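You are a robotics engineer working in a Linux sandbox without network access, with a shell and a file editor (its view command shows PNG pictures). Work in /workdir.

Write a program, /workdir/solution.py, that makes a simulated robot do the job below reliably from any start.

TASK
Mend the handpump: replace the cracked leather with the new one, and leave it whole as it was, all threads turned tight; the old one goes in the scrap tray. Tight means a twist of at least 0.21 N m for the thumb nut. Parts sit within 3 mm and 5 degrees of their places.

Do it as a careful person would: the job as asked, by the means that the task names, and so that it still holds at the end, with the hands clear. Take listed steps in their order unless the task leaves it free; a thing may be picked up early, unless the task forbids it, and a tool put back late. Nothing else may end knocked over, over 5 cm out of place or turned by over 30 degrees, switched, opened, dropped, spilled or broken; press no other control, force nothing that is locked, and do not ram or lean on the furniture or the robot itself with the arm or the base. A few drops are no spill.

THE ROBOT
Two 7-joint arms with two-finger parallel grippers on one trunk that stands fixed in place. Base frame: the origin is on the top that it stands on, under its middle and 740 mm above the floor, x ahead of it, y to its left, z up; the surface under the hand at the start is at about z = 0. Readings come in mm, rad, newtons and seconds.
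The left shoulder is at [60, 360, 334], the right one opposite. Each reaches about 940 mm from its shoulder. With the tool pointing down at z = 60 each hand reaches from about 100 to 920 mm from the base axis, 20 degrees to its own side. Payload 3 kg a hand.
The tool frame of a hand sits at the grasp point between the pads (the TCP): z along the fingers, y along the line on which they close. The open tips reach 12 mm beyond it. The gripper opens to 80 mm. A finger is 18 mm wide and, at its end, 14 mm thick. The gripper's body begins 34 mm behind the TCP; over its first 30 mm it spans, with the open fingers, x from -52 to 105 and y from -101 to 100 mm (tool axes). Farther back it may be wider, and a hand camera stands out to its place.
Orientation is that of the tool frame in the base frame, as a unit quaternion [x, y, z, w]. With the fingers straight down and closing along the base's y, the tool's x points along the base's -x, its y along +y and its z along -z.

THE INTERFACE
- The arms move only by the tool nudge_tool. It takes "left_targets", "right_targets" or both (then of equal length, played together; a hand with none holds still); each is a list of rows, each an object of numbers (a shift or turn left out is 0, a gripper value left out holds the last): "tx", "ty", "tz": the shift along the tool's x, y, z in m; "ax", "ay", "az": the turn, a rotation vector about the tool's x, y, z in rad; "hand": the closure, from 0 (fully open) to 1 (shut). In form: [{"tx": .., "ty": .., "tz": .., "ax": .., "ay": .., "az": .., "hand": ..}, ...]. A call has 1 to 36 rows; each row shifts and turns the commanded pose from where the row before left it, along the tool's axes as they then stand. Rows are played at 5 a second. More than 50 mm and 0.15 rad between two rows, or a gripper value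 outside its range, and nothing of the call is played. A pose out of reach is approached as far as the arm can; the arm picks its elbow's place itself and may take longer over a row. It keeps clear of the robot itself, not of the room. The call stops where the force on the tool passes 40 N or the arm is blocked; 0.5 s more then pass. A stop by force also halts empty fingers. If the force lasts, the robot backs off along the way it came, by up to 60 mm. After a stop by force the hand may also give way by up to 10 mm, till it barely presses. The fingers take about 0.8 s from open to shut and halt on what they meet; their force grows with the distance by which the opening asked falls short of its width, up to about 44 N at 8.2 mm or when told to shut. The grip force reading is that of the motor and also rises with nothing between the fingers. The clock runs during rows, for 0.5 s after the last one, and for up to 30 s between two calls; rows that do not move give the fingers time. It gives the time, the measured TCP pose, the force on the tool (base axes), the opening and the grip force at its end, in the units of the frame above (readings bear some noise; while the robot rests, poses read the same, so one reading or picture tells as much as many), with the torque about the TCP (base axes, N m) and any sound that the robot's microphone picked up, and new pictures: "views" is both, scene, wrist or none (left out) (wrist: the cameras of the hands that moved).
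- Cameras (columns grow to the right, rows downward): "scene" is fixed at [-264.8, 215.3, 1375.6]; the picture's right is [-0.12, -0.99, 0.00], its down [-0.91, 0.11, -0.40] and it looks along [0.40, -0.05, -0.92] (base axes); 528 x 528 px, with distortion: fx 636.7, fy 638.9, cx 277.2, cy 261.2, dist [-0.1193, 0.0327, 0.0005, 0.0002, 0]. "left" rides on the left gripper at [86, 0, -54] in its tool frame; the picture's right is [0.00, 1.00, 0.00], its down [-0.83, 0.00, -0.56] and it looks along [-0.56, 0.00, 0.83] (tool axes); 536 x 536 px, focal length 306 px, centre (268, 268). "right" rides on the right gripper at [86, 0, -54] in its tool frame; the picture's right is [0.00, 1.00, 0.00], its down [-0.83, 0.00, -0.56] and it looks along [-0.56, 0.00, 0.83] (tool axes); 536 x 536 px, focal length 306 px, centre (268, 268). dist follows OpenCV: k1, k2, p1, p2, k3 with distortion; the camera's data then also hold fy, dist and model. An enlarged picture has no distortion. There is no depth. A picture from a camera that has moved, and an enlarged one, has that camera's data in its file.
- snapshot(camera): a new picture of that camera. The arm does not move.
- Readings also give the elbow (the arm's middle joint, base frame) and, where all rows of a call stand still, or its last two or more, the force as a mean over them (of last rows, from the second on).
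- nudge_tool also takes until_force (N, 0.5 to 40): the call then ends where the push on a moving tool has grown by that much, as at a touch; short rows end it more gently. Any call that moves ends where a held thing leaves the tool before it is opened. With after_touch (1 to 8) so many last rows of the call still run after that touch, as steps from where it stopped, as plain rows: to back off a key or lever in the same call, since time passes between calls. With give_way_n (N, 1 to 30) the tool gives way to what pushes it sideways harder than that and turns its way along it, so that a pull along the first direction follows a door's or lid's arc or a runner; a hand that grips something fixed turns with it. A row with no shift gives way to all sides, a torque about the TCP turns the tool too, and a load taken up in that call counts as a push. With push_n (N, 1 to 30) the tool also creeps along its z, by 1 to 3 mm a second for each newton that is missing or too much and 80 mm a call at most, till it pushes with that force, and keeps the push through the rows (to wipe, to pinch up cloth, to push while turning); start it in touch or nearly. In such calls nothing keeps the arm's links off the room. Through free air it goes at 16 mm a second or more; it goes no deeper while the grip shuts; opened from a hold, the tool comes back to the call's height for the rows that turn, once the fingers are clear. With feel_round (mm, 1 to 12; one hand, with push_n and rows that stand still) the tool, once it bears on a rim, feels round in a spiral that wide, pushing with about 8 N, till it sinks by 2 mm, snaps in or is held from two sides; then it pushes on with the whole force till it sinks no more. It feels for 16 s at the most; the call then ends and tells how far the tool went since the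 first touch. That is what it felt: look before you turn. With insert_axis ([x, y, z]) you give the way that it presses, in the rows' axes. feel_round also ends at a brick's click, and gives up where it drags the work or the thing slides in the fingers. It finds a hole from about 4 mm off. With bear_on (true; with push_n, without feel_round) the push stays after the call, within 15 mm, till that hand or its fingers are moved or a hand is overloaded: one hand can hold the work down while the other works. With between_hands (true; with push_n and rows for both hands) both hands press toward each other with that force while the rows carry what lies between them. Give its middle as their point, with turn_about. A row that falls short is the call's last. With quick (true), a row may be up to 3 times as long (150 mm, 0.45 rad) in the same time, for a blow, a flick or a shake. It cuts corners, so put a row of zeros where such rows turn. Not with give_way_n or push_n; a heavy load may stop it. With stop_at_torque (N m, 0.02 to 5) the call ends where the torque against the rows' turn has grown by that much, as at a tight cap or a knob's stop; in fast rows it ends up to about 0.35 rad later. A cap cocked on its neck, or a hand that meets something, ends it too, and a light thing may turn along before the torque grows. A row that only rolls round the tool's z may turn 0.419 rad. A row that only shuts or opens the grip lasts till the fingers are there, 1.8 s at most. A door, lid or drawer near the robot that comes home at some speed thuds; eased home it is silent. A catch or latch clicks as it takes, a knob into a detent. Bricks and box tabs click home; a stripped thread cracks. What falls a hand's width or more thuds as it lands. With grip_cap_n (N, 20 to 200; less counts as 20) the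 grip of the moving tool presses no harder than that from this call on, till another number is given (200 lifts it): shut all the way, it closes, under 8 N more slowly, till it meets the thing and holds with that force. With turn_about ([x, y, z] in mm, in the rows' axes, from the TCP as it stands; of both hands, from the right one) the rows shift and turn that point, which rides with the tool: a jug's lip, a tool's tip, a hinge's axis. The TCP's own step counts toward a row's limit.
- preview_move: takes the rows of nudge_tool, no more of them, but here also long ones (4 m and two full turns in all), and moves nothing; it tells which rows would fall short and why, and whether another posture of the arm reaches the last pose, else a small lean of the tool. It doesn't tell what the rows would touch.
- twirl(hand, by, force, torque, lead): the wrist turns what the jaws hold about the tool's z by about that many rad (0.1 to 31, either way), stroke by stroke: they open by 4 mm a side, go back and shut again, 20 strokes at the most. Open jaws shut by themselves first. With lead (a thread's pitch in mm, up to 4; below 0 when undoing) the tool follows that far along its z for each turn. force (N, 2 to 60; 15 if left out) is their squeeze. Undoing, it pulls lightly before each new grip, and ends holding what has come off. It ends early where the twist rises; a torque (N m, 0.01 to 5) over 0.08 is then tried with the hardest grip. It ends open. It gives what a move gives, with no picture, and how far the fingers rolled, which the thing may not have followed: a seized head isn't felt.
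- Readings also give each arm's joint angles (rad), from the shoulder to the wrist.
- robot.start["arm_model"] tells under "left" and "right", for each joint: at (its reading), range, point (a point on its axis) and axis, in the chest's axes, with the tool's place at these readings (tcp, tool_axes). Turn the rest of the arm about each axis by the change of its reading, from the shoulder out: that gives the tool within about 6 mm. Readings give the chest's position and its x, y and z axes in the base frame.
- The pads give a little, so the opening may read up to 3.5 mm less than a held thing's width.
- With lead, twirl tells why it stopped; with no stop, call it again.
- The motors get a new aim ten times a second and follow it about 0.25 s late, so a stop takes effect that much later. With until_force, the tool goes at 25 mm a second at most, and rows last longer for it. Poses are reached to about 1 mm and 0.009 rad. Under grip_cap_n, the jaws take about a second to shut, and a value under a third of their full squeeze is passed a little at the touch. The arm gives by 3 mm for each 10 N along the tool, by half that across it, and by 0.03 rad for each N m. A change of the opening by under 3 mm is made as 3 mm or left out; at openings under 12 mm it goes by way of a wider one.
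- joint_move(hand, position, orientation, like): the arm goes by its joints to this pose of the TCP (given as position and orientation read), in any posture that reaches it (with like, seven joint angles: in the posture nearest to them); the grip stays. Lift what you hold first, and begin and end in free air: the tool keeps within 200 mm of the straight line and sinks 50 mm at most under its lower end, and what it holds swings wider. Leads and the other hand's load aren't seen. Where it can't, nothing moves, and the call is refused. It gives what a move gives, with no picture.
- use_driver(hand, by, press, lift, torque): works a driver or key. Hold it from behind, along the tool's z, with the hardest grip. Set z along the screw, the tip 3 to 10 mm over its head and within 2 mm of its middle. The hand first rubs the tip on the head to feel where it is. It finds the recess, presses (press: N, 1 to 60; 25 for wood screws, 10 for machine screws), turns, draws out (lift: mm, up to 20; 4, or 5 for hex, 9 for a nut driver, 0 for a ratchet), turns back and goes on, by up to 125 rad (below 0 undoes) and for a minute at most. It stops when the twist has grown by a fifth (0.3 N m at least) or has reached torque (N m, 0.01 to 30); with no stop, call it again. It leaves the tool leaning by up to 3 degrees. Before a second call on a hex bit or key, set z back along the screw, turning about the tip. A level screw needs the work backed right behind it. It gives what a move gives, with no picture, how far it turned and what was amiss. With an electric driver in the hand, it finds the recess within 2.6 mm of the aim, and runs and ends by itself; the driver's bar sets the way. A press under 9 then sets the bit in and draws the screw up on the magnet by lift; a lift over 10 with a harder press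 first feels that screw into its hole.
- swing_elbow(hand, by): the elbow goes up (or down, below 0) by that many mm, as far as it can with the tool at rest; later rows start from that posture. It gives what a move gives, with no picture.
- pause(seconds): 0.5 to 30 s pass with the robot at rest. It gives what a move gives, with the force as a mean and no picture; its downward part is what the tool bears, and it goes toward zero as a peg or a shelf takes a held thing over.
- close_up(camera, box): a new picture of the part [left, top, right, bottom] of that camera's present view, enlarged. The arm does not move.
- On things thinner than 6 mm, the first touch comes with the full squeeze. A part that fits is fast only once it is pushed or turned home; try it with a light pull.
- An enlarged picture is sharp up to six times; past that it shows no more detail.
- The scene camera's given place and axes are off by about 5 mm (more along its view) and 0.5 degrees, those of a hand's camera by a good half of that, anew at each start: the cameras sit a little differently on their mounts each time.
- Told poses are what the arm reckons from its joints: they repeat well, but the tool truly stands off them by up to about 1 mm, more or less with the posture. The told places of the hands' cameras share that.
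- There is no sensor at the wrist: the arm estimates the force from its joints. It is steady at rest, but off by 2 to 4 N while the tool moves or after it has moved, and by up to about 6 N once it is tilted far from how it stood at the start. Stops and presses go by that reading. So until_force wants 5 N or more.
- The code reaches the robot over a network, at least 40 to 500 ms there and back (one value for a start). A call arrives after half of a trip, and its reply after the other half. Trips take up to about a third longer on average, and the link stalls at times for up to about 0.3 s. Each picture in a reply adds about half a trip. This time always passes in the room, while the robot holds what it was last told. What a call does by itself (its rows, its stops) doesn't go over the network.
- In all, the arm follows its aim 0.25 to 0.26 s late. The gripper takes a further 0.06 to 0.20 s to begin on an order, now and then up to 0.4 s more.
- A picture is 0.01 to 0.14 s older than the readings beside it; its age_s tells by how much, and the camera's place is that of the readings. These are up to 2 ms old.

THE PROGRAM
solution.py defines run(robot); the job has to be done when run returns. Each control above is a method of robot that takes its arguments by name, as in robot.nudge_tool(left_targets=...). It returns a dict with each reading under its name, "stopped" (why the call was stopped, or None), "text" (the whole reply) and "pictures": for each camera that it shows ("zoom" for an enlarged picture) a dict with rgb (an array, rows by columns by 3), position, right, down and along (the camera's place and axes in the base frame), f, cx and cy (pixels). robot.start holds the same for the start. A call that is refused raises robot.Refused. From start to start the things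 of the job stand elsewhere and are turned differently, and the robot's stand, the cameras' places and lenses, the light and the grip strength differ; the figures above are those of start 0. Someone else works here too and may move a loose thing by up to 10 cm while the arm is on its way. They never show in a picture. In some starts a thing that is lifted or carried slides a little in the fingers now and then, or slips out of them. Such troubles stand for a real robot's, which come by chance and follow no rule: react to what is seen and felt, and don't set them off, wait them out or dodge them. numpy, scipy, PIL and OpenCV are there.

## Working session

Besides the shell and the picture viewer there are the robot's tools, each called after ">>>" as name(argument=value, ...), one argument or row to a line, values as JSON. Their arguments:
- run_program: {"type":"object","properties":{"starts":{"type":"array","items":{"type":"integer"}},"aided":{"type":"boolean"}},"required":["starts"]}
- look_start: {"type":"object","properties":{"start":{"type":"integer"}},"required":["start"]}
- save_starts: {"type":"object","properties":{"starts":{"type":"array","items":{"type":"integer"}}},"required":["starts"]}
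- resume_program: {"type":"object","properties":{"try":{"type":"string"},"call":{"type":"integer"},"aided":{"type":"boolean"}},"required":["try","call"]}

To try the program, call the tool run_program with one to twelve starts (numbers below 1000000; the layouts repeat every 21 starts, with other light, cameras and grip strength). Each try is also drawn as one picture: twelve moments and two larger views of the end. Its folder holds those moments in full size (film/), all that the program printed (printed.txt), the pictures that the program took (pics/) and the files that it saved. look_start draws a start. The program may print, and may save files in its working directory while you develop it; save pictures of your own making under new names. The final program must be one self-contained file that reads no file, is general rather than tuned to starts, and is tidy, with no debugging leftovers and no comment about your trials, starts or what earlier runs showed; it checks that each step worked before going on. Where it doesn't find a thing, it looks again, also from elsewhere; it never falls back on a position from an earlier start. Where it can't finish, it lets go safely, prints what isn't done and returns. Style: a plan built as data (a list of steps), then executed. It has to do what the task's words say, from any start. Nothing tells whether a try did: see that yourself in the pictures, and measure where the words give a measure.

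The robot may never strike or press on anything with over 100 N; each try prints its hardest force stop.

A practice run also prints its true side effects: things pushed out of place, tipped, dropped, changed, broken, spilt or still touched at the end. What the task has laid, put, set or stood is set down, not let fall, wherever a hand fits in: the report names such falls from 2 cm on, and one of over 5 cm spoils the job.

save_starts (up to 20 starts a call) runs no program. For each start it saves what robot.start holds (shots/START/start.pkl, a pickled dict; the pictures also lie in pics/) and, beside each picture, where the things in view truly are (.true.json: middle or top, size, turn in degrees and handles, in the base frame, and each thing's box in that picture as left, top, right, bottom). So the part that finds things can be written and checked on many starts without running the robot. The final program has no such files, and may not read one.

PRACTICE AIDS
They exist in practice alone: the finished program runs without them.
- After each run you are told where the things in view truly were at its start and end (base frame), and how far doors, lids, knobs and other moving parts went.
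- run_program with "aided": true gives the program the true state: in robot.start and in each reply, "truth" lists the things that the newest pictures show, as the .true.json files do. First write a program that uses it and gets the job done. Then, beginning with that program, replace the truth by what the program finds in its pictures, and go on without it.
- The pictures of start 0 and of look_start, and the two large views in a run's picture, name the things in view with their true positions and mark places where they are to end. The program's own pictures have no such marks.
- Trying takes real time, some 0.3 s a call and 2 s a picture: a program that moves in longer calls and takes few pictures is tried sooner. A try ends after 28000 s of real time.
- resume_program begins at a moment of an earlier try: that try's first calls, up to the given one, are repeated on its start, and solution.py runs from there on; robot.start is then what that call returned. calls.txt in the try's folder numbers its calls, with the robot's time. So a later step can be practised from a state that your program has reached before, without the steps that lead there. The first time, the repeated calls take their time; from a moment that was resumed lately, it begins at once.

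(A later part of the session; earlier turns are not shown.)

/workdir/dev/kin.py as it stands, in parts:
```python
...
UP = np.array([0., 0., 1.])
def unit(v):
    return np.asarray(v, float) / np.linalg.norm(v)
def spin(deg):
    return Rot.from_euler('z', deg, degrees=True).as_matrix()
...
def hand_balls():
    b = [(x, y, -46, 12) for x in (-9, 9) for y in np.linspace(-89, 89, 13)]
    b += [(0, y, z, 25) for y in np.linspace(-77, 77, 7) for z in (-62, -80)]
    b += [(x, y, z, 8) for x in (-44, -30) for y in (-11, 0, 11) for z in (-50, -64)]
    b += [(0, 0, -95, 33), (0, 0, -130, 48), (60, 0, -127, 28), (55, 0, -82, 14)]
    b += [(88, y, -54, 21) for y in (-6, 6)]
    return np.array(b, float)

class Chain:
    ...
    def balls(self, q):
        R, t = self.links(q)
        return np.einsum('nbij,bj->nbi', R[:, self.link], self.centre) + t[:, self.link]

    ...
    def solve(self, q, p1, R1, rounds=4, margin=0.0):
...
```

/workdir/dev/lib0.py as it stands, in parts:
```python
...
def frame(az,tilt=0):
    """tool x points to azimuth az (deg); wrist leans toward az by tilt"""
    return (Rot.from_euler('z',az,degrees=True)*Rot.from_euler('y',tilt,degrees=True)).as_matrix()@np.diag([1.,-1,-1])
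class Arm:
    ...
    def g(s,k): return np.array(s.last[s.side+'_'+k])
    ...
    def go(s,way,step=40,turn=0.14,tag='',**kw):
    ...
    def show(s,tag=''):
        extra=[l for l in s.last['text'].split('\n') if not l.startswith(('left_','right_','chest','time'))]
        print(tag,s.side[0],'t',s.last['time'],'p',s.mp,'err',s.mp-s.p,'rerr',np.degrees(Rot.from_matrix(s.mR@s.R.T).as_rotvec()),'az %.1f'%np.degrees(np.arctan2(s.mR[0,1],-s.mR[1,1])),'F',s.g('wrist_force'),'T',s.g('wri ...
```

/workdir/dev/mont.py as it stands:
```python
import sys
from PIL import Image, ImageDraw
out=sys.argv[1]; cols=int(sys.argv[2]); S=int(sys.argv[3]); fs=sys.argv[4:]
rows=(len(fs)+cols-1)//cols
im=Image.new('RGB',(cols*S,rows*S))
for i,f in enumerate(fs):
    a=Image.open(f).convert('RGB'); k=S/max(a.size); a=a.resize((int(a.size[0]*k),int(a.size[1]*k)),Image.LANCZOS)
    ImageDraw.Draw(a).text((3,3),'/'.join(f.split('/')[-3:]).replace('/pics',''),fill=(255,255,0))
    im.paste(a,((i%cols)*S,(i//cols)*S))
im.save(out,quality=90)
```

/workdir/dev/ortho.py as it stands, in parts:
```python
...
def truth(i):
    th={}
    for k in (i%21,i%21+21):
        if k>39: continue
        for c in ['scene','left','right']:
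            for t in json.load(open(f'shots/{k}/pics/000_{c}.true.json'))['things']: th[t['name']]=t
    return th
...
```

View /workdir/dev/v.jpg

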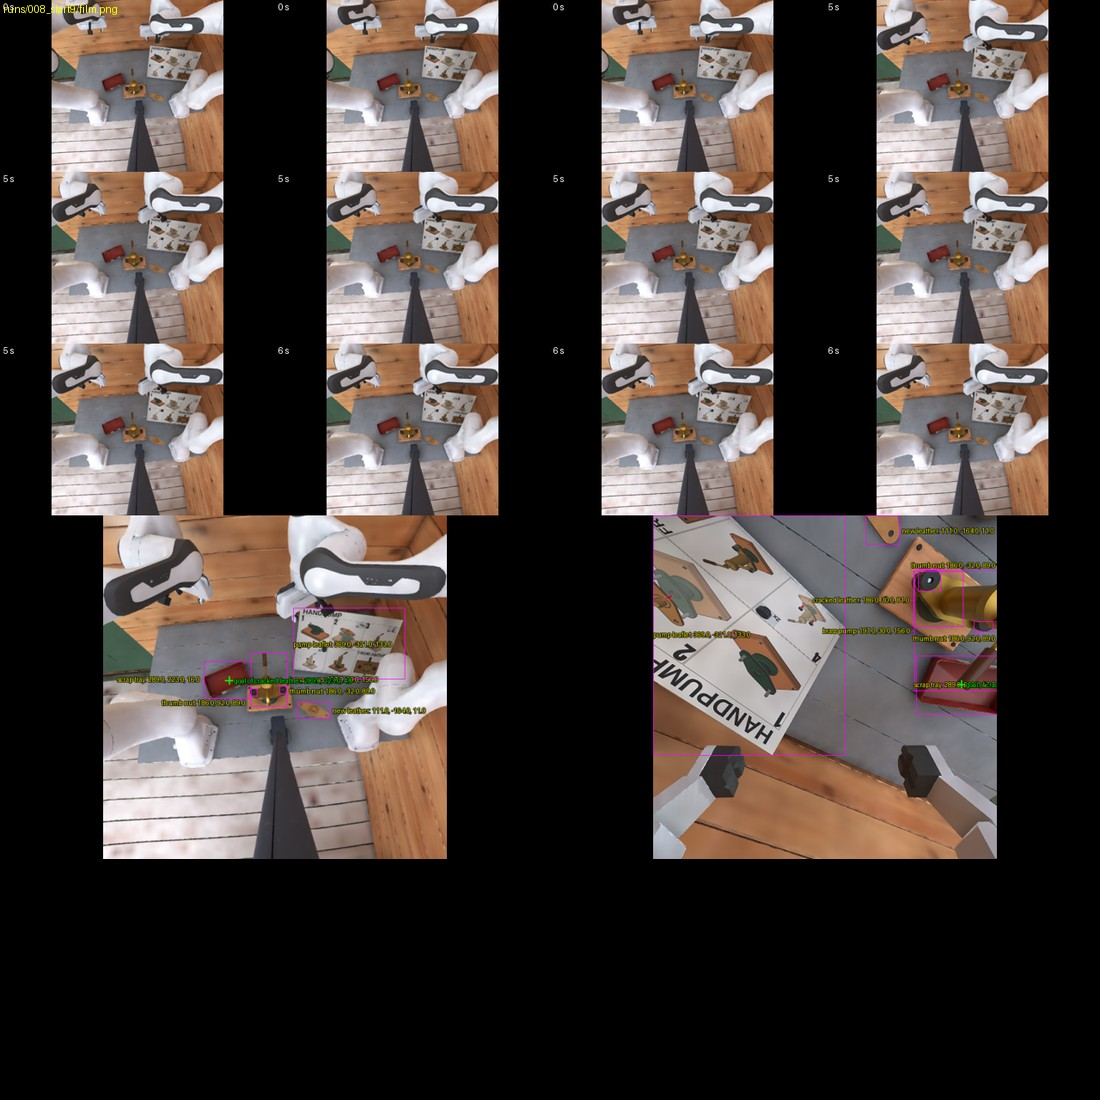

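```bash
cd /workdir
cat > dev/pio.py <<'E'
import json,numpy as np,cv2
def load(path):
    j=json.load(open(path[:-4]+'.json')); p={k:(np.array(v,float) if isinstance(v,list) else v) for k,v in j.items()}
    p['rgb']=cv2.imread(path)[...,::-1].copy(); return p
E
cat > dev/exp6.py <<'E'
def run(robot):
    L=Arm(robot,'left'); R=Arm(robot,'right')
    def z(A,X,s):
        p=A.last['pictures'][A.side]; d=np.array(X)-p['position']; k=p['f']/(d@p['along']); u=268+k*d@p['right']; v=268+k*d@p['down']; h=max(45,s*k)
        robot.close_up(camera=A.side,box=[int(max(0,u-h)),int(max(0,v-h)),int(min(536,u+h)),int(min(536,v+h))])
    def jm(A,p,F,like=None):
        t=A.last['time']
        kw={} if like is None else {'like':like}
        A.last=robot.joint_move(hand=A.side,position=list(map(float,p)),orientation=list(map(float,Rot.from_matrix(F).as_quat())),**kw)
        A.p=np.array(p,float); A.R=F; A.show('jm'); print(A.g('joint angles'),like)
    jm(R,[290,-170,400],frame(180,-25),[0.21,-0.6,0.26,2.42,0.31,1.72,0.38])
    jm(R,[290,-170,400],frame(180,-25),[-0.3,-0.6,0.7,2.42,0.5,1.72,0.3])
    jm(R,[290,-170,380],frame(180,-25),[-0.3,-0.6,0.7,2.42,0.5,1.72,0.3])
    R.go([([290,30,300],frame(180,-25))],views='wrist'); z(R,[186,30,50],120)
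    R.go([([280,-120,300],frame(200,-20))],views='wrist'); z(R,[186,30,150],130); z(R,[255,-247,10],90)
    R.go([([290,-230,150],frame(180,-20))],views='wrist'); z(R,[255,-247,10],90)
    R.go([([230,-130,160],frame(280,25))],views='wrist')
    R.go([([230,-130,300],frame(280,25))],views='wrist')
    L.go([([420,240,250],frame(180,-25))],views='wrist'); z(L,[360,238,10],120)
    L.go([([330,200,250],frame(100,0)),([260,150,170],frame(50,30))],views='wrist'); print(L.g('joint angles'))
E
cat dev/lib0.py dev/exp6.py > solution.py
```

```text
(no output)
```

>>> run_program(
  starts=[4],
)

```text
start 4: the program ran to its end; ended at 21 s after 15 calls; force stops 0; side effects: none; picture: runs/009_start4/film.png
truly, at the start (base frame, mm): new leather middle [255.0, -247.0, 11.0], turned -87.0 degrees; brass pump middle [197.0, 30.0, 156.0], turned -90.0 degrees; thumb nut middle [186.0, 92.0, 89.0], turned -90.0 degrees; thumb nut middle [186.0, -32.0, 89.0], turned -90.0 degrees; scrap top [360.0, 238.0, 4.0], turned -86.0 degrees; pump leaflet middle [475.0, -181.0, 133.0], turned -88.0 degrees; scrap tray middle [360.0, 238.0, 16.0], turned -86.0 degrees
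truly, at the end (base frame, mm): new leather middle [255.0, -247.0, 11.0], turned -87.0 degrees; brass pump middle [197.0, 30.0, 156.0], turned -90.0 degrees; thumb nut middle [186.0, 92.0, 89.0], turned -90.0 degrees; thumb nut middle [186.0, -32.0, 89.0], turned -90.0 degrees; cracked leather middle [186.0, 30.0, 81.0], turned -90.0 degrees; scrap top [360.0, 238.0, 4.0], turned -86.0 degrees; scrap tray middle [360.0, 238.0, 16.0], turned -86.0 degrees; pump leaflet middle [475.0, -181.0, 133.0], turned -88.0 degrees
jm r t 1.6 p [ 289.8 -169.8  400.1] err [-0.2  0.2  0.1] rerr [ 0.09 -0.18 -0.14] az 179.9 F [0.  0.2 0.2] T [ 0.05  0.12 -0.04] w 79.9 0.1  []
[ 0.22 -0.6   0.25  2.42  0.31  1.72  0.39] [0.21, -0.6, 0.26, 2.42, 0.31, 1.72, 0.38]
jm r t 3.1 p [ 290.2 -170.3  400. ] err [ 0.2 -0.3  0. ] rerr [ 0.2  -0.04 -0.16] az 179.8 F [ 0.3  1.3 -1.3] T [-0.22  0.11  0.11] w 79.9 0.0  []
[-0.2  -0.71  0.57  2.4   0.45  1.81  0.18] [-0.3, -0.6, 0.7, 2.42, 0.5, 1.72, 0.3]
jm r t 4.0 p [ 289.7 -169.4  379.6] err [-0.3  0.6 -0.4] rerr [ 0.09  0.07 -0.14] az 179.9 F [-1.8  2.1 -0.2] T [-0.03 -0.14  0.25] w 79.9 0.1  []
[-0.19 -0.7   0.58  2.44  0.46  1.76  0.18] [-0.3, -0.6, 0.7, 2.42, 0.5, 1.72, 0.3]
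 r t 5.8 p [289.1  29.8 300.5] err [-0.9 -0.2  0.5] rerr [-0.14  0.07 -0.09] az 179.9 F [-0.2  0.  -1. ] T [ 0.09  0.05 -0.12] w 79.9 0.1  []
 r t 7.4 p [ 279.8 -119.9  300.4] err [-0.2  0.1  0.4] rerr [ 0.31  0.17 -0.18] az -160.2 F [-0.1  1.1 -1.1] T [-0.03  0.32  0.05] w 79.9 0.1  []
 r t 9.6 p [ 289.2 -230.   149.9] err [-0.8  0.  -0.1] rerr [ 0.23 -0.08 -0.04] az 180.0 F [-0.2  0.8  0.4] T [-0.14 -0.18  0.03] w 79.9 0.1  []
 r t 12.5 p [ 253.9 -167.6  156.4] err [ 23.9 -37.6  -3.6] rerr [-14.88  12.54 -35.97] az -117.8 F [-1.4  0.9  1. ] T [-0.07 -0.12 -0.06] w 79.9 0.1  ['right hand out of reach, approached as far as the arm can: row 9 (row 9: joint 4 at its end (1 is at the shoulder); short by 3.0 mm and 0.052 rad)']
 r t 14.0 p [ 293.4 -143.6  288.5] err [ 63.4 -13.6 -11.5] rerr [-15.05  12.72 -36.03] az -117.9 F [ 1.1  0.1 -0.7] T [0.15 0.14 0.03] w 79.9 0.0  []
 l t 16.0 p [420.  240.7 250.3] err [0.  0.7 0.3] rerr [0.05 0.18 0.22] az -179.8 F [ 0.4 -1.4  0.9] T [0.24 0.1  0.  ] w 79.9 0.0  []
 l t 20.7 p [260.4 150.4 169.9] err [ 0.4  0.4 -0.1] rerr [-0.21  0.21 -0.12] az 49.9 F [ 0.5 -0.6  1.4] T [0.26 0.13 0.05] w 79.9 0.0  []
[ 1.02 -0.48 -0.49  3.02  0.5   0.68 -2.1 ]
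```

```bash
cd /workdir; python3 dev/mont.py dev/v.jpg 3 536 $(ls runs/009_start4/pics/*.png | grep -v 000_ | sed -n '2p;4p;7p;8p;11p;12p')
```

```text
(no output)
```

View /workdir/dev/v.jpg

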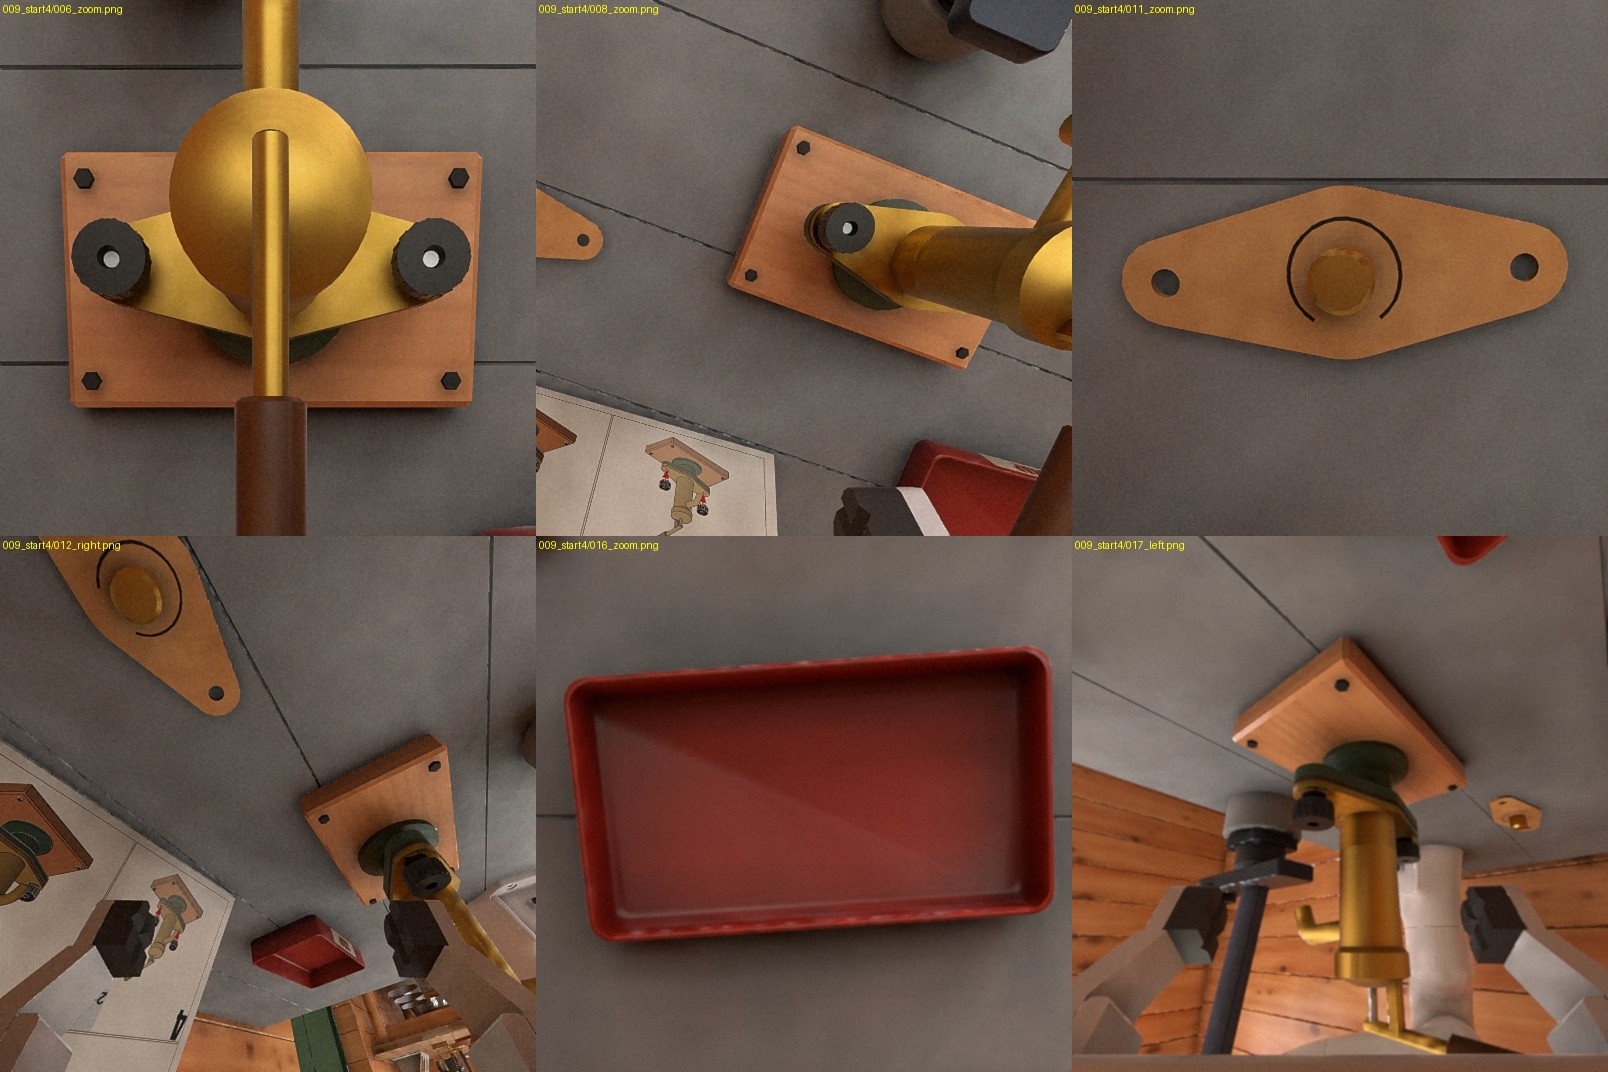

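```bash
cd /workdir
cat > dev/dims.py <<'E'
import sys; sys.path.insert(0,'dev')
from ov import *; from pio import load
from scipy.optimize import least_squares
np.set_printoptions(precision=1,suppress=True)
def ray(p,u,v): return p['along']+p['right']*(u-p['cx'])/p['f']+p['down']*(v-p['cy'])/p['f']
def atz(p,u,v,z): d=ray(p,u,v); return p['position']+d*(z-p['position'][2])/d[2]
def aty(p,u,v,y): d=ray(p,u,v); return p['position']+d*(y-p['position'][1])/d[1]
a=load('runs/009_start4/pics/006_zoom.png'); b=load('runs/009_start4/pics/008_zoom.png'); c=load('runs/009_start4/pics/017_left.png')
print(a['rgb'].shape)
for z in (20,24,28):
    print(z,[atz(a,u,v,z) for u,v in ((84,178),(459,178),(92,381),(451,381))],[atz(b,u-536,v,z) for u,v in ((803,148),(751,275),(962,353))])
print([atz(a,u,v,20) for u,v in ((62,156),(483,156),(71,406),(471,406))])
print('nut',atz(a,72,256,100),atz(a,145,256,100),atz(a,98,256,100),atz(a,120,256,100),'cap',atz(a,169,195,186),atz(a,372,195,186))
print('lever',atz(a,252,135,215),atz(a,289,135,215),atz(a,236,400,225),atz(a,307,400,225),'spout',atz(a,243,30,157),atz(a,299,30,157))
for k,(u,v) in dict(capL=(1335,965),capR=(1409,965),captop=(1372,984),capbot=(1372,948),spout_root=(1338,933),elbow=(1303,933),tip=(1303,907),rod=(1367,1027),post=(1396,1030),hand=(1410,1036)).items(): print(k,aty(c,u-1072,v-536,30))
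E
python3 dev/dims.py
```

```text
(536, 536, 3)
20 [array([140.1, -58.5,  20. ]), array([140.5, 121.1,  20. ]), array([236.1, -58.7,  20. ]), array([236.6, 120.9,  20. ])] [array([139.8, -54.6,  20. ]), array([235.4, -54.7,  20. ]), array([236.1, 125.3,  20. ])]
24 [array([141.1, -57.5,  24. ]), array([141.5, 120.1,  24. ]), array([236.1, -57.7,  24. ]), array([236.6, 119.9,  24. ])] [array([140.7, -55.5,  24. ]), array([235.2, -55.7,  24. ]), array([235.9, 122.4,  24. ])]
28 [array([142.1, -56.5,  28. ]), array([142.6, 119.2,  28. ]), array([236.1, -56.7,  28. ]), array([236.6, 118.9,  28. ])] [array([141.6, -56.5,  28. ]), array([235.1, -56.6,  28. ]), array([235.8, 119.5,  28. ])]
[array([130.1, -68.5,  20. ]), array([130.6, 132.2,  20. ]), array([248.5, -69.7,  20. ]), array([249.1, 131.4,  20. ])]
nut [188.6 -45.  100. ] [188.6 -17.2 100. ] [188.6 -35.1 100. ] [188.6 -26.7 100. ] cap [186.7   3.8 186. ] [186.9  57.2 186. ]
lever [180.9  26.3 215. ] [180.9  34.6 215. ] [239.1  22.6 225. ] [239.1  38.4 225. ] spout [134.4  22.7 157. ] [134.4  39.  157. ]
capL [152.3  30.  183.3]
capR [215.4  30.  181.7]
captop [185.9  30.  193.9]
capbot [187.1  30.  171.7]
spout_root [155.2  30.  160.9]
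elbow [115.3  30.  159.7]
tip [113.7  30.  138.1]
rod [180.6  30.  218.7]
post [202.6  30.  217.5]
hand [212.1  30.  219.3]
```

```bash
cd /workdir
cat > dev/geo.py <<'E'
from kin import *
def pose(p, R=None):
    T = np.eye(4); T[:3, 3] = p
    if R is not None: T[:3, :3] = R
    return T
def flat(x, y, z, yaw): return pose([x, y, z], spin(yaw))
def block(lo, hi, r=0., R=None):
    lo, hi = np.array(lo, float), np.array(hi, float)
    return (pose((lo + hi) / 2, R), (hi - lo) / 2, r)
def post(x, y, r, z0, z1): return block((x - r, y - r, z0), (x + r, y + r, z1), r)
def rod(a, b, r):
    a, b = np.array(a, float), np.array(b, float)
    R = Rot.align_vectors([unit(b - a)], [UP])[0].as_matrix()
    return (pose((a + b) / 2, R), np.array([r, r, np.linalg.norm(b - a) / 2]), r)
def placed(T, solids): return [(T @ S, h, r) for S, h, r in solids]
def plate(z0, z1): return [block((-78, -16, z0), (78, 16, z1), 16), block((-50, -24, z0), (50, 24, z1), 16), post(0, 0, 30, z0, z1)]
BASE = [block((-100, -60, 0), (100, 60, 28)), post(0, 0, 25, 24, 62), post(-62, 0, 4, 70, 95), post(62, 0, 4, 70, 95)] + plate(60, 70)
PUMP = plate(0, 5) + [post(0, 0, 23, 5, 98), post(0, 0, 27, 96, 118), rod((0, 8, 115), (0, 8, 143), 14), rod((0, -8, 139), (0, 54, 149), 5),
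        rod((0, 50, 148), (0, 101, 157), 9), rod((0, 0, 86), (0, -72, 86), 9), rod((0, -66, 90), (0, -73, 60), 9)]
LEATHER = plate(0, 4) + [post(0, 0, 11, 4, 22)]
NUT = [post(0, 0, 14, 0, 21)]
TRAY = [block((-100, -55, 0), (100, 55, 4))] + [block((-100, s * 52 - 3, 0), (100, s * 52 + 3, 32)) for s in (-1, 1)] + [block((s * 97 - 3, -55, 0), (s * 97 + 3, 55, 32)) for s in (-1, 1)]
LEAFLET = [(pose((0, -29, 132), Rot.from_euler('x', -27, degrees=True).as_matrix()), np.array([210, 3, 149.]), 0), block((-210, -25, 0), (210, 97, 130))]
MAST = [post(0, 0, 46, 0, 85), block((-100, -26, 84), (74, 26, 110)), rod((-8, 0, 100), (-190, 0, 860), 20), block((-260, -110, 800), (-50, 110, 1000))]
def foot(s): return [block((-95, s * 360 - 97, 0), (134, s * 360 + 97, 25), 45), block((-85, s * 360 - 80, 0), (128, s * 360 + 80, 90), 55), post(60, s * 360, 62, 0, 300)]
def room(T): return placed(T, [block((-2000, -2000, -500), (2000, 2000, 0)), block((620, -2000, 0), (1500, 2000, 2000)), block((-2000, 495, 0), (2000, 1500, 2000))])
class Solids:
    def __init__(self, solids):
        T = np.array([s[0] for s in solids], np.float32)
        self.n = len(T)
        self.R = T[:, :3, :3].transpose(1, 2, 0).reshape(3, -1)
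        self.t = np.einsum('ki,kij->jk', T[:, :3, 3], T[:, :3, :3]).reshape(-1)
        self.r = np.array([s[2] for s in solids], np.float32)
        self.h = np.array([s[1] for s in solids], np.float32).T - np.outer([1, 1, 0], self.r).astype(np.float32)
    def each(self, P):
        d = np.abs(P.reshape(-1, 3).astype(np.float32) @ self.R - self.t).reshape(-1, 3, self.n) - self.h
        o = np.maximum(d, 0)
        side = np.sqrt(o[:, 0] ** 2 + o[:, 1] ** 2) - self.r
        return np.sqrt(np.maximum(side, 0) ** 2 + o[:, 2] ** 2).reshape(*P.shape[:-1], self.n)
    def distance(self, P): return self.each(P).min(-1)
E
cat > dev/reach.py <<'E'
import sys,pickle,json,time,re; sys.path.insert(0,'dev')
from geo import *
np.set_printoptions(precision=2,suppress=True,linewidth=200)
def layout(i):
    from ortho import truth
    th=truth(i); x,y,_=th['brass pump']['centre']; x-=11
    extra={1:(185,143,-94),9:(289,223,-69),19:(228,203,-57)}
    f=lambda t:flat(*t['centre'][:2],0,t['yaw'])
    tray=f(th['scrap tray']) if 'scrap tray' in th else flat(*extra[i%21][:2],0,extra[i%21][2])
    return dict(base=flat(x,y,0,-90),tray=tray,new=f(th['new leather']),leaflet=f(th['pump leaflet']))
def gap(c,q,W,own):
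    B=c.balls(q); g=(W.distance(B[:,3:])-c.radius[3:]).min(1)
    far=c.link>=4
    g2=(own.distance(B[:,far])-c.radius[far]).min(1)
    a=np.where(c.link<=1)[0]; b=np.where(c.link>=4)[0][2:]
    g3=(np.linalg.norm(B[:,a,None]-B[:,None,b],axis=-1)-c.radius[a,None]-c.radius[None,b]).min((1,2))
    return g,np.minimum(g2,g3)
if __name__=='__main__':
  rng=np.random.default_rng(0)
  for i in (0,1,2,4,10,7,6,17,16,15):
    s=pickle.load(open(f'shots/{i}/start.pkl','rb')); Ly=layout(i); T=Ly['base']
    sol=room(T)+placed(T,BASE)[:2]+placed(T@pose((0,0,74)),PUMP)+placed(Ly['tray'],TRAY)+placed(Ly['leaflet'],LEAFLET)+MAST
    print('---',i,T[:2,3],Ly['leaflet'][:2,3])
    for sg in (1,-1):
        n=T[:3,3]+[0,62*sg,96.5]
        for side in ('left','right'):
            c=Chain(s,side); k=1 if side=='left' else -1; W=Solids(sol+foot(-k)); own=Solids(foot(k)); out=[]
            for lean in (25,30,35,45,55):
                azs=sg*90+np.arange(-100,101,5.); hb=hand_balls()
                hg=np.array([(W.distance(n+hb[:,:3]@frame(a,lean).T)-hb[:,3]).min() for a in azs])
                azs=azs[hg>4]
                if len(azs)<3: continue
                best=(0,)
                for m in (len(azs)//4,len(azs)//2,3*len(azs)//4):
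                    q,e=c.solve(rng.uniform(c.lo,c.hi,(60,7)),n,frame(azs[m],lean),30,0.1); q=q[e<1e-3]
                    if not len(q): continue
                    ends=[];qe=[]
                    for d in (-1,1):
                        qq=q.copy(); ok=np.ones(len(q),bool); cnt=np.zeros(len(q)); ql=q.copy()
                        for a in azs[m::d]:
                            q2,e=c.solve(qq,n,frame(a,lean),3,0.04); g,gs=gap(c,q2,W,own)
                            ok&=(e<1e-3)&(g>4)&(gs>0)&(np.abs(q2-qq).max(1)<0.3); cnt+=ok; qq=q2; ql[ok]=q2[ok]
                            if not ok.any(): break
                        ends.append(cnt); qe.append(ql)
                    r=(ends[0]+ends[1]-2)*5; j=r.argmax()
                    if r[j]>best[0]: best=(int(r[j]),lean,int(azs[m]-(ends[0][j]-1)*5),int(azs[m]+(ends[1][j]-1)*5))
                out.append(best)
            print('nut',sg,side,out)
E
time python3 dev/reach.py
```

```text
--- 0 [186.  80.] [ 488. -112.]
nut 1 left [(50, 25, 35, 85), (35, 30, 45, 80), (50, 35, 30, 80), (40, 45, 40, 80), (40, 55, 10, 50)]
nut 1 right [(90, 25, 30, 120), (100, 30, 25, 125), (95, 35, 20, 115), (80, 45, 15, 95), (80, 55, 10, 90)]
nut -1 left [(90, 25, -120, -30), (100, 30, -125, -25), (105, 35, -125, -20), (115, 45, -130, -15), (105, 55, -115, -10)]
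nut -1 right [(90, 25, -120, -30), (100, 30, -125, -25), (105, 35, -125, -20), (95, 45, -110, -15), (85, 55, -95, -10)]
--- 1 [186. -70.] [ 518. -236.]
nut 1 left [(90, 25, 30, 120), (100, 30, 25, 125), (105, 35, 20, 125), (90, 45, 40, 130), (35, 55, 10, 45)]
nut 1 right [(90, 25, 30, 120), (100, 30, 25, 125), (105, 35, 20, 125), (115, 45, 15, 130), (65, 55, 10, 75)]
nut -1 left [(90, 25, -120, -30), (100, 30, -125, -25), (105, 35, -125, -20), (80, 45, -95, -15), (80, 55, -90, -10)]
nut -1 right [(25, 25, -95, -70), (15, 30, -85, -70), (50, 35, -80, -30), (30, 45, -75, -45), (40, 55, -50, -10)]
--- 2 [186. -20.] [ 496. -164.]
nut 1 left [(90, 25, 30, 120), (100, 30, 25, 125), (105, 35, 20, 125), (90, 45, 15, 105), (30, 55, 50, 80)]
nut 1 right [(90, 25, 30, 120), (100, 30, 25, 125), (105, 35, 20, 125), (115, 45, 15, 130), (75, 55, 30, 105)]
nut -1 left [(90, 25, -120, -30), (100, 30, -125, -25), (105, 35, -125, -20), (115, 45, -130, -15), (95, 55, -105, -10)]
nut -1 right [(90, 25, -120, -30), (75, 30, -100, -25), (85, 35, -105, -20), (80, 45, -95, -15), (75, 55, -85, -10)]
--- 4 [186.  30.] [ 475. -181.]
nut 1 left [(80, 25, 30, 110), (80, 30, 25, 105), (75, 35, 20, 95), (70, 45, 15, 85), (70, 55, 10, 80)]
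nut 1 right [(90, 25, 30, 120), (100, 30, 25, 125), (105, 35, 20, 125), (115, 45, 15, 130), (90, 55, 10, 100)]
nut -1 left [(90, 25, -120, -30), (100, 30, -125, -25), (105, 35, -125, -20), (115, 45, -130, -15), (115, 55, -125, -10)]
nut -1 right [(90, 25, -120, -30), (100, 30, -125, -25), (85, 35, -105, -20), (85, 45, -100, -15), (85, 55, -95, -10)]
--- 10 [186.  30.] [ 405. -164.]
nut 1 left [(75, 25, 30, 105), (75, 30, 30, 105), (80, 35, 20, 100), (75, 45, 15, 90), (25, 55, 70, 95)]
nut 1 right [(90, 25, 30, 120), (100, 30, 25, 125), (105, 35, 20, 125), (115, 45, 15, 130), (30, 55, 70, 100)]
nut -1 left [(90, 25, -120, -30), (100, 30, -125, -25), (105, 35, -125, -20), (115, 45, -130, -15), (100, 55, -125, -25)]
nut -1 right [(90, 25, -120, -30), (100, 30, -125, -25), (105, 35, -125, -20), (90, 45, -105, -15), (70, 55, -95, -25)]
--- 7 [186.  30.] [ 369. -323.]
nut 1 left [(90, 25, 30, 120), (80, 30, 25, 105), (75, 35, 20, 95), (55, 45, 15, 70), (60, 55, 10, 70)]
nut 1 right [(90, 25, 30, 120), (100, 30, 25, 125), (105, 35, 20, 125), (115, 45, 15, 130), (90, 55, 10, 100)]
nut -1 left [(90, 25, -120, -30), (100, 30, -125, -25), (105, 35, -125, -20), (115, 45, -130, -15), (90, 55, -125, -35)]
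nut -1 right [(90, 25, -120, -30), (100, 30, -125, -25), (105, 35, -125, -20), (85, 45, -100, -15), (60, 55, -95, -35)]
--- 6 [136. -20.] [ 398. -177.]
nut 1 left [(90, 25, 30, 120), (95, 30, 30, 125), (95, 35, 20, 115), (80, 45, 15, 95), (80, 55, 10, 90)]
nut 1 right [(90, 25, 30, 120), (100, 30, 25, 125), (105, 35, 20, 125), (100, 45, 15, 115), (105, 55, 10, 115)]
nut -1 left [(90, 25, -120, -30), (100, 30, -125, -25), (105, 35, -125, -20), (115, 45, -130, -15), (75, 55, -85, -10)]
nut -1 right [(70, 25, -100, -30), (65, 30, -90, -25), (45, 35, -85, -40), (30, 45, -70, -40), (40, 55, -50, -10)]
--- 17 [136. -20.] [ 387. -370.]
nut 1 left [(90, 25, 30, 120), (100, 30, 25, 125), (70, 35, 20, 90), (75, 45, 15, 90), (75, 55, 10, 85)]
nut 1 right [(90, 25, 30, 120), (100, 30, 25, 125), (105, 35, 20, 125), (100, 45, 15, 115), (105, 55, 10, 115)]
nut -1 left [(90, 25, -120, -30), (100, 30, -125, -25), (105, 35, -125, -20), (115, 45, -130, -15), (75, 55, -85, -10)]
nut -1 right [(50, 25, -90, -40), (65, 30, -90, -25), (60, 35, -85, -25), (40, 45, -75, -35), (40, 55, -50, -10)]
--- 16 [136.  80.] [ 414. -194.]
nut 1 left [(25, 25, 30, 55), (15, 30, 45, 60), (25, 35, 25, 50), (25, 45, 30, 55), (40, 55, 40, 80)]
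nut 1 right [(90, 25, 30, 120), (70, 30, 25, 95), (65, 35, 20, 85), (65, 45, 15, 80), (65, 55, 10, 75)]
nut -1 left [(90, 25, -120, -30), (100, 30, -125, -25), (105, 35, -125, -20), (60, 45, -75, -15), (65, 55, -75, -10)]
nut -1 right [(90, 25, -120, -30), (100, 30, -125, -25), (95, 35, -115, -20), (60, 45, -75, -15), (65, 55, -75, -10)]
--- 15 [136.  80.] [ 446. -100.]
nut 1 left [(15, 25, 45, 60), (0,), (20, 35, 40, 60), (30, 45, 35, 65), (40, 55, 40, 80)]
nut 1 right [(90, 25, 30, 120), (70, 30, 25, 95), (65, 35, 20, 85), (65, 45, 15, 80), (65, 55, 10, 75)]
nut -1 left [(90, 25, -120, -30), (100, 30, -125, -25), (105, 35, -125, -20), (60, 45, -75, -15), (65, 55, -75, -10)]
nut -1 right [(90, 25, -120, -30), (100, 30, -125, -25), (95, 35, -115, -20), (60, 45, -75, -15), (65, 55, -75, -10)]
real	1m27.498s
user	0m57.568s
sys	0m1.176s
```

```bash
cd /workdir
python3 - <<'E'
import pickle,cv2,numpy as np
ims=[]
for i,s_ in ((1,'left'),(3,'right'),(8,'left'),(20,'right')):
    p=pickle.load(open(f'shots/{i}/start.pkl','rb'))['pictures'][s_]['rgb'][340:536,0:196,::-1]
    im=cv2.resize(p,None,fx=3.5,fy=3.5,interpolation=cv2.INTER_CUBIC)
    im=(255*(im/255.)**0.7).astype(np.uint8)
    ims.append(im)
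cv2.imwrite('dev/v.jpg',np.vstack([np.hstack(ims[:2]),np.hstack(ims[2:])]))
E
```

```text
(no output)
```

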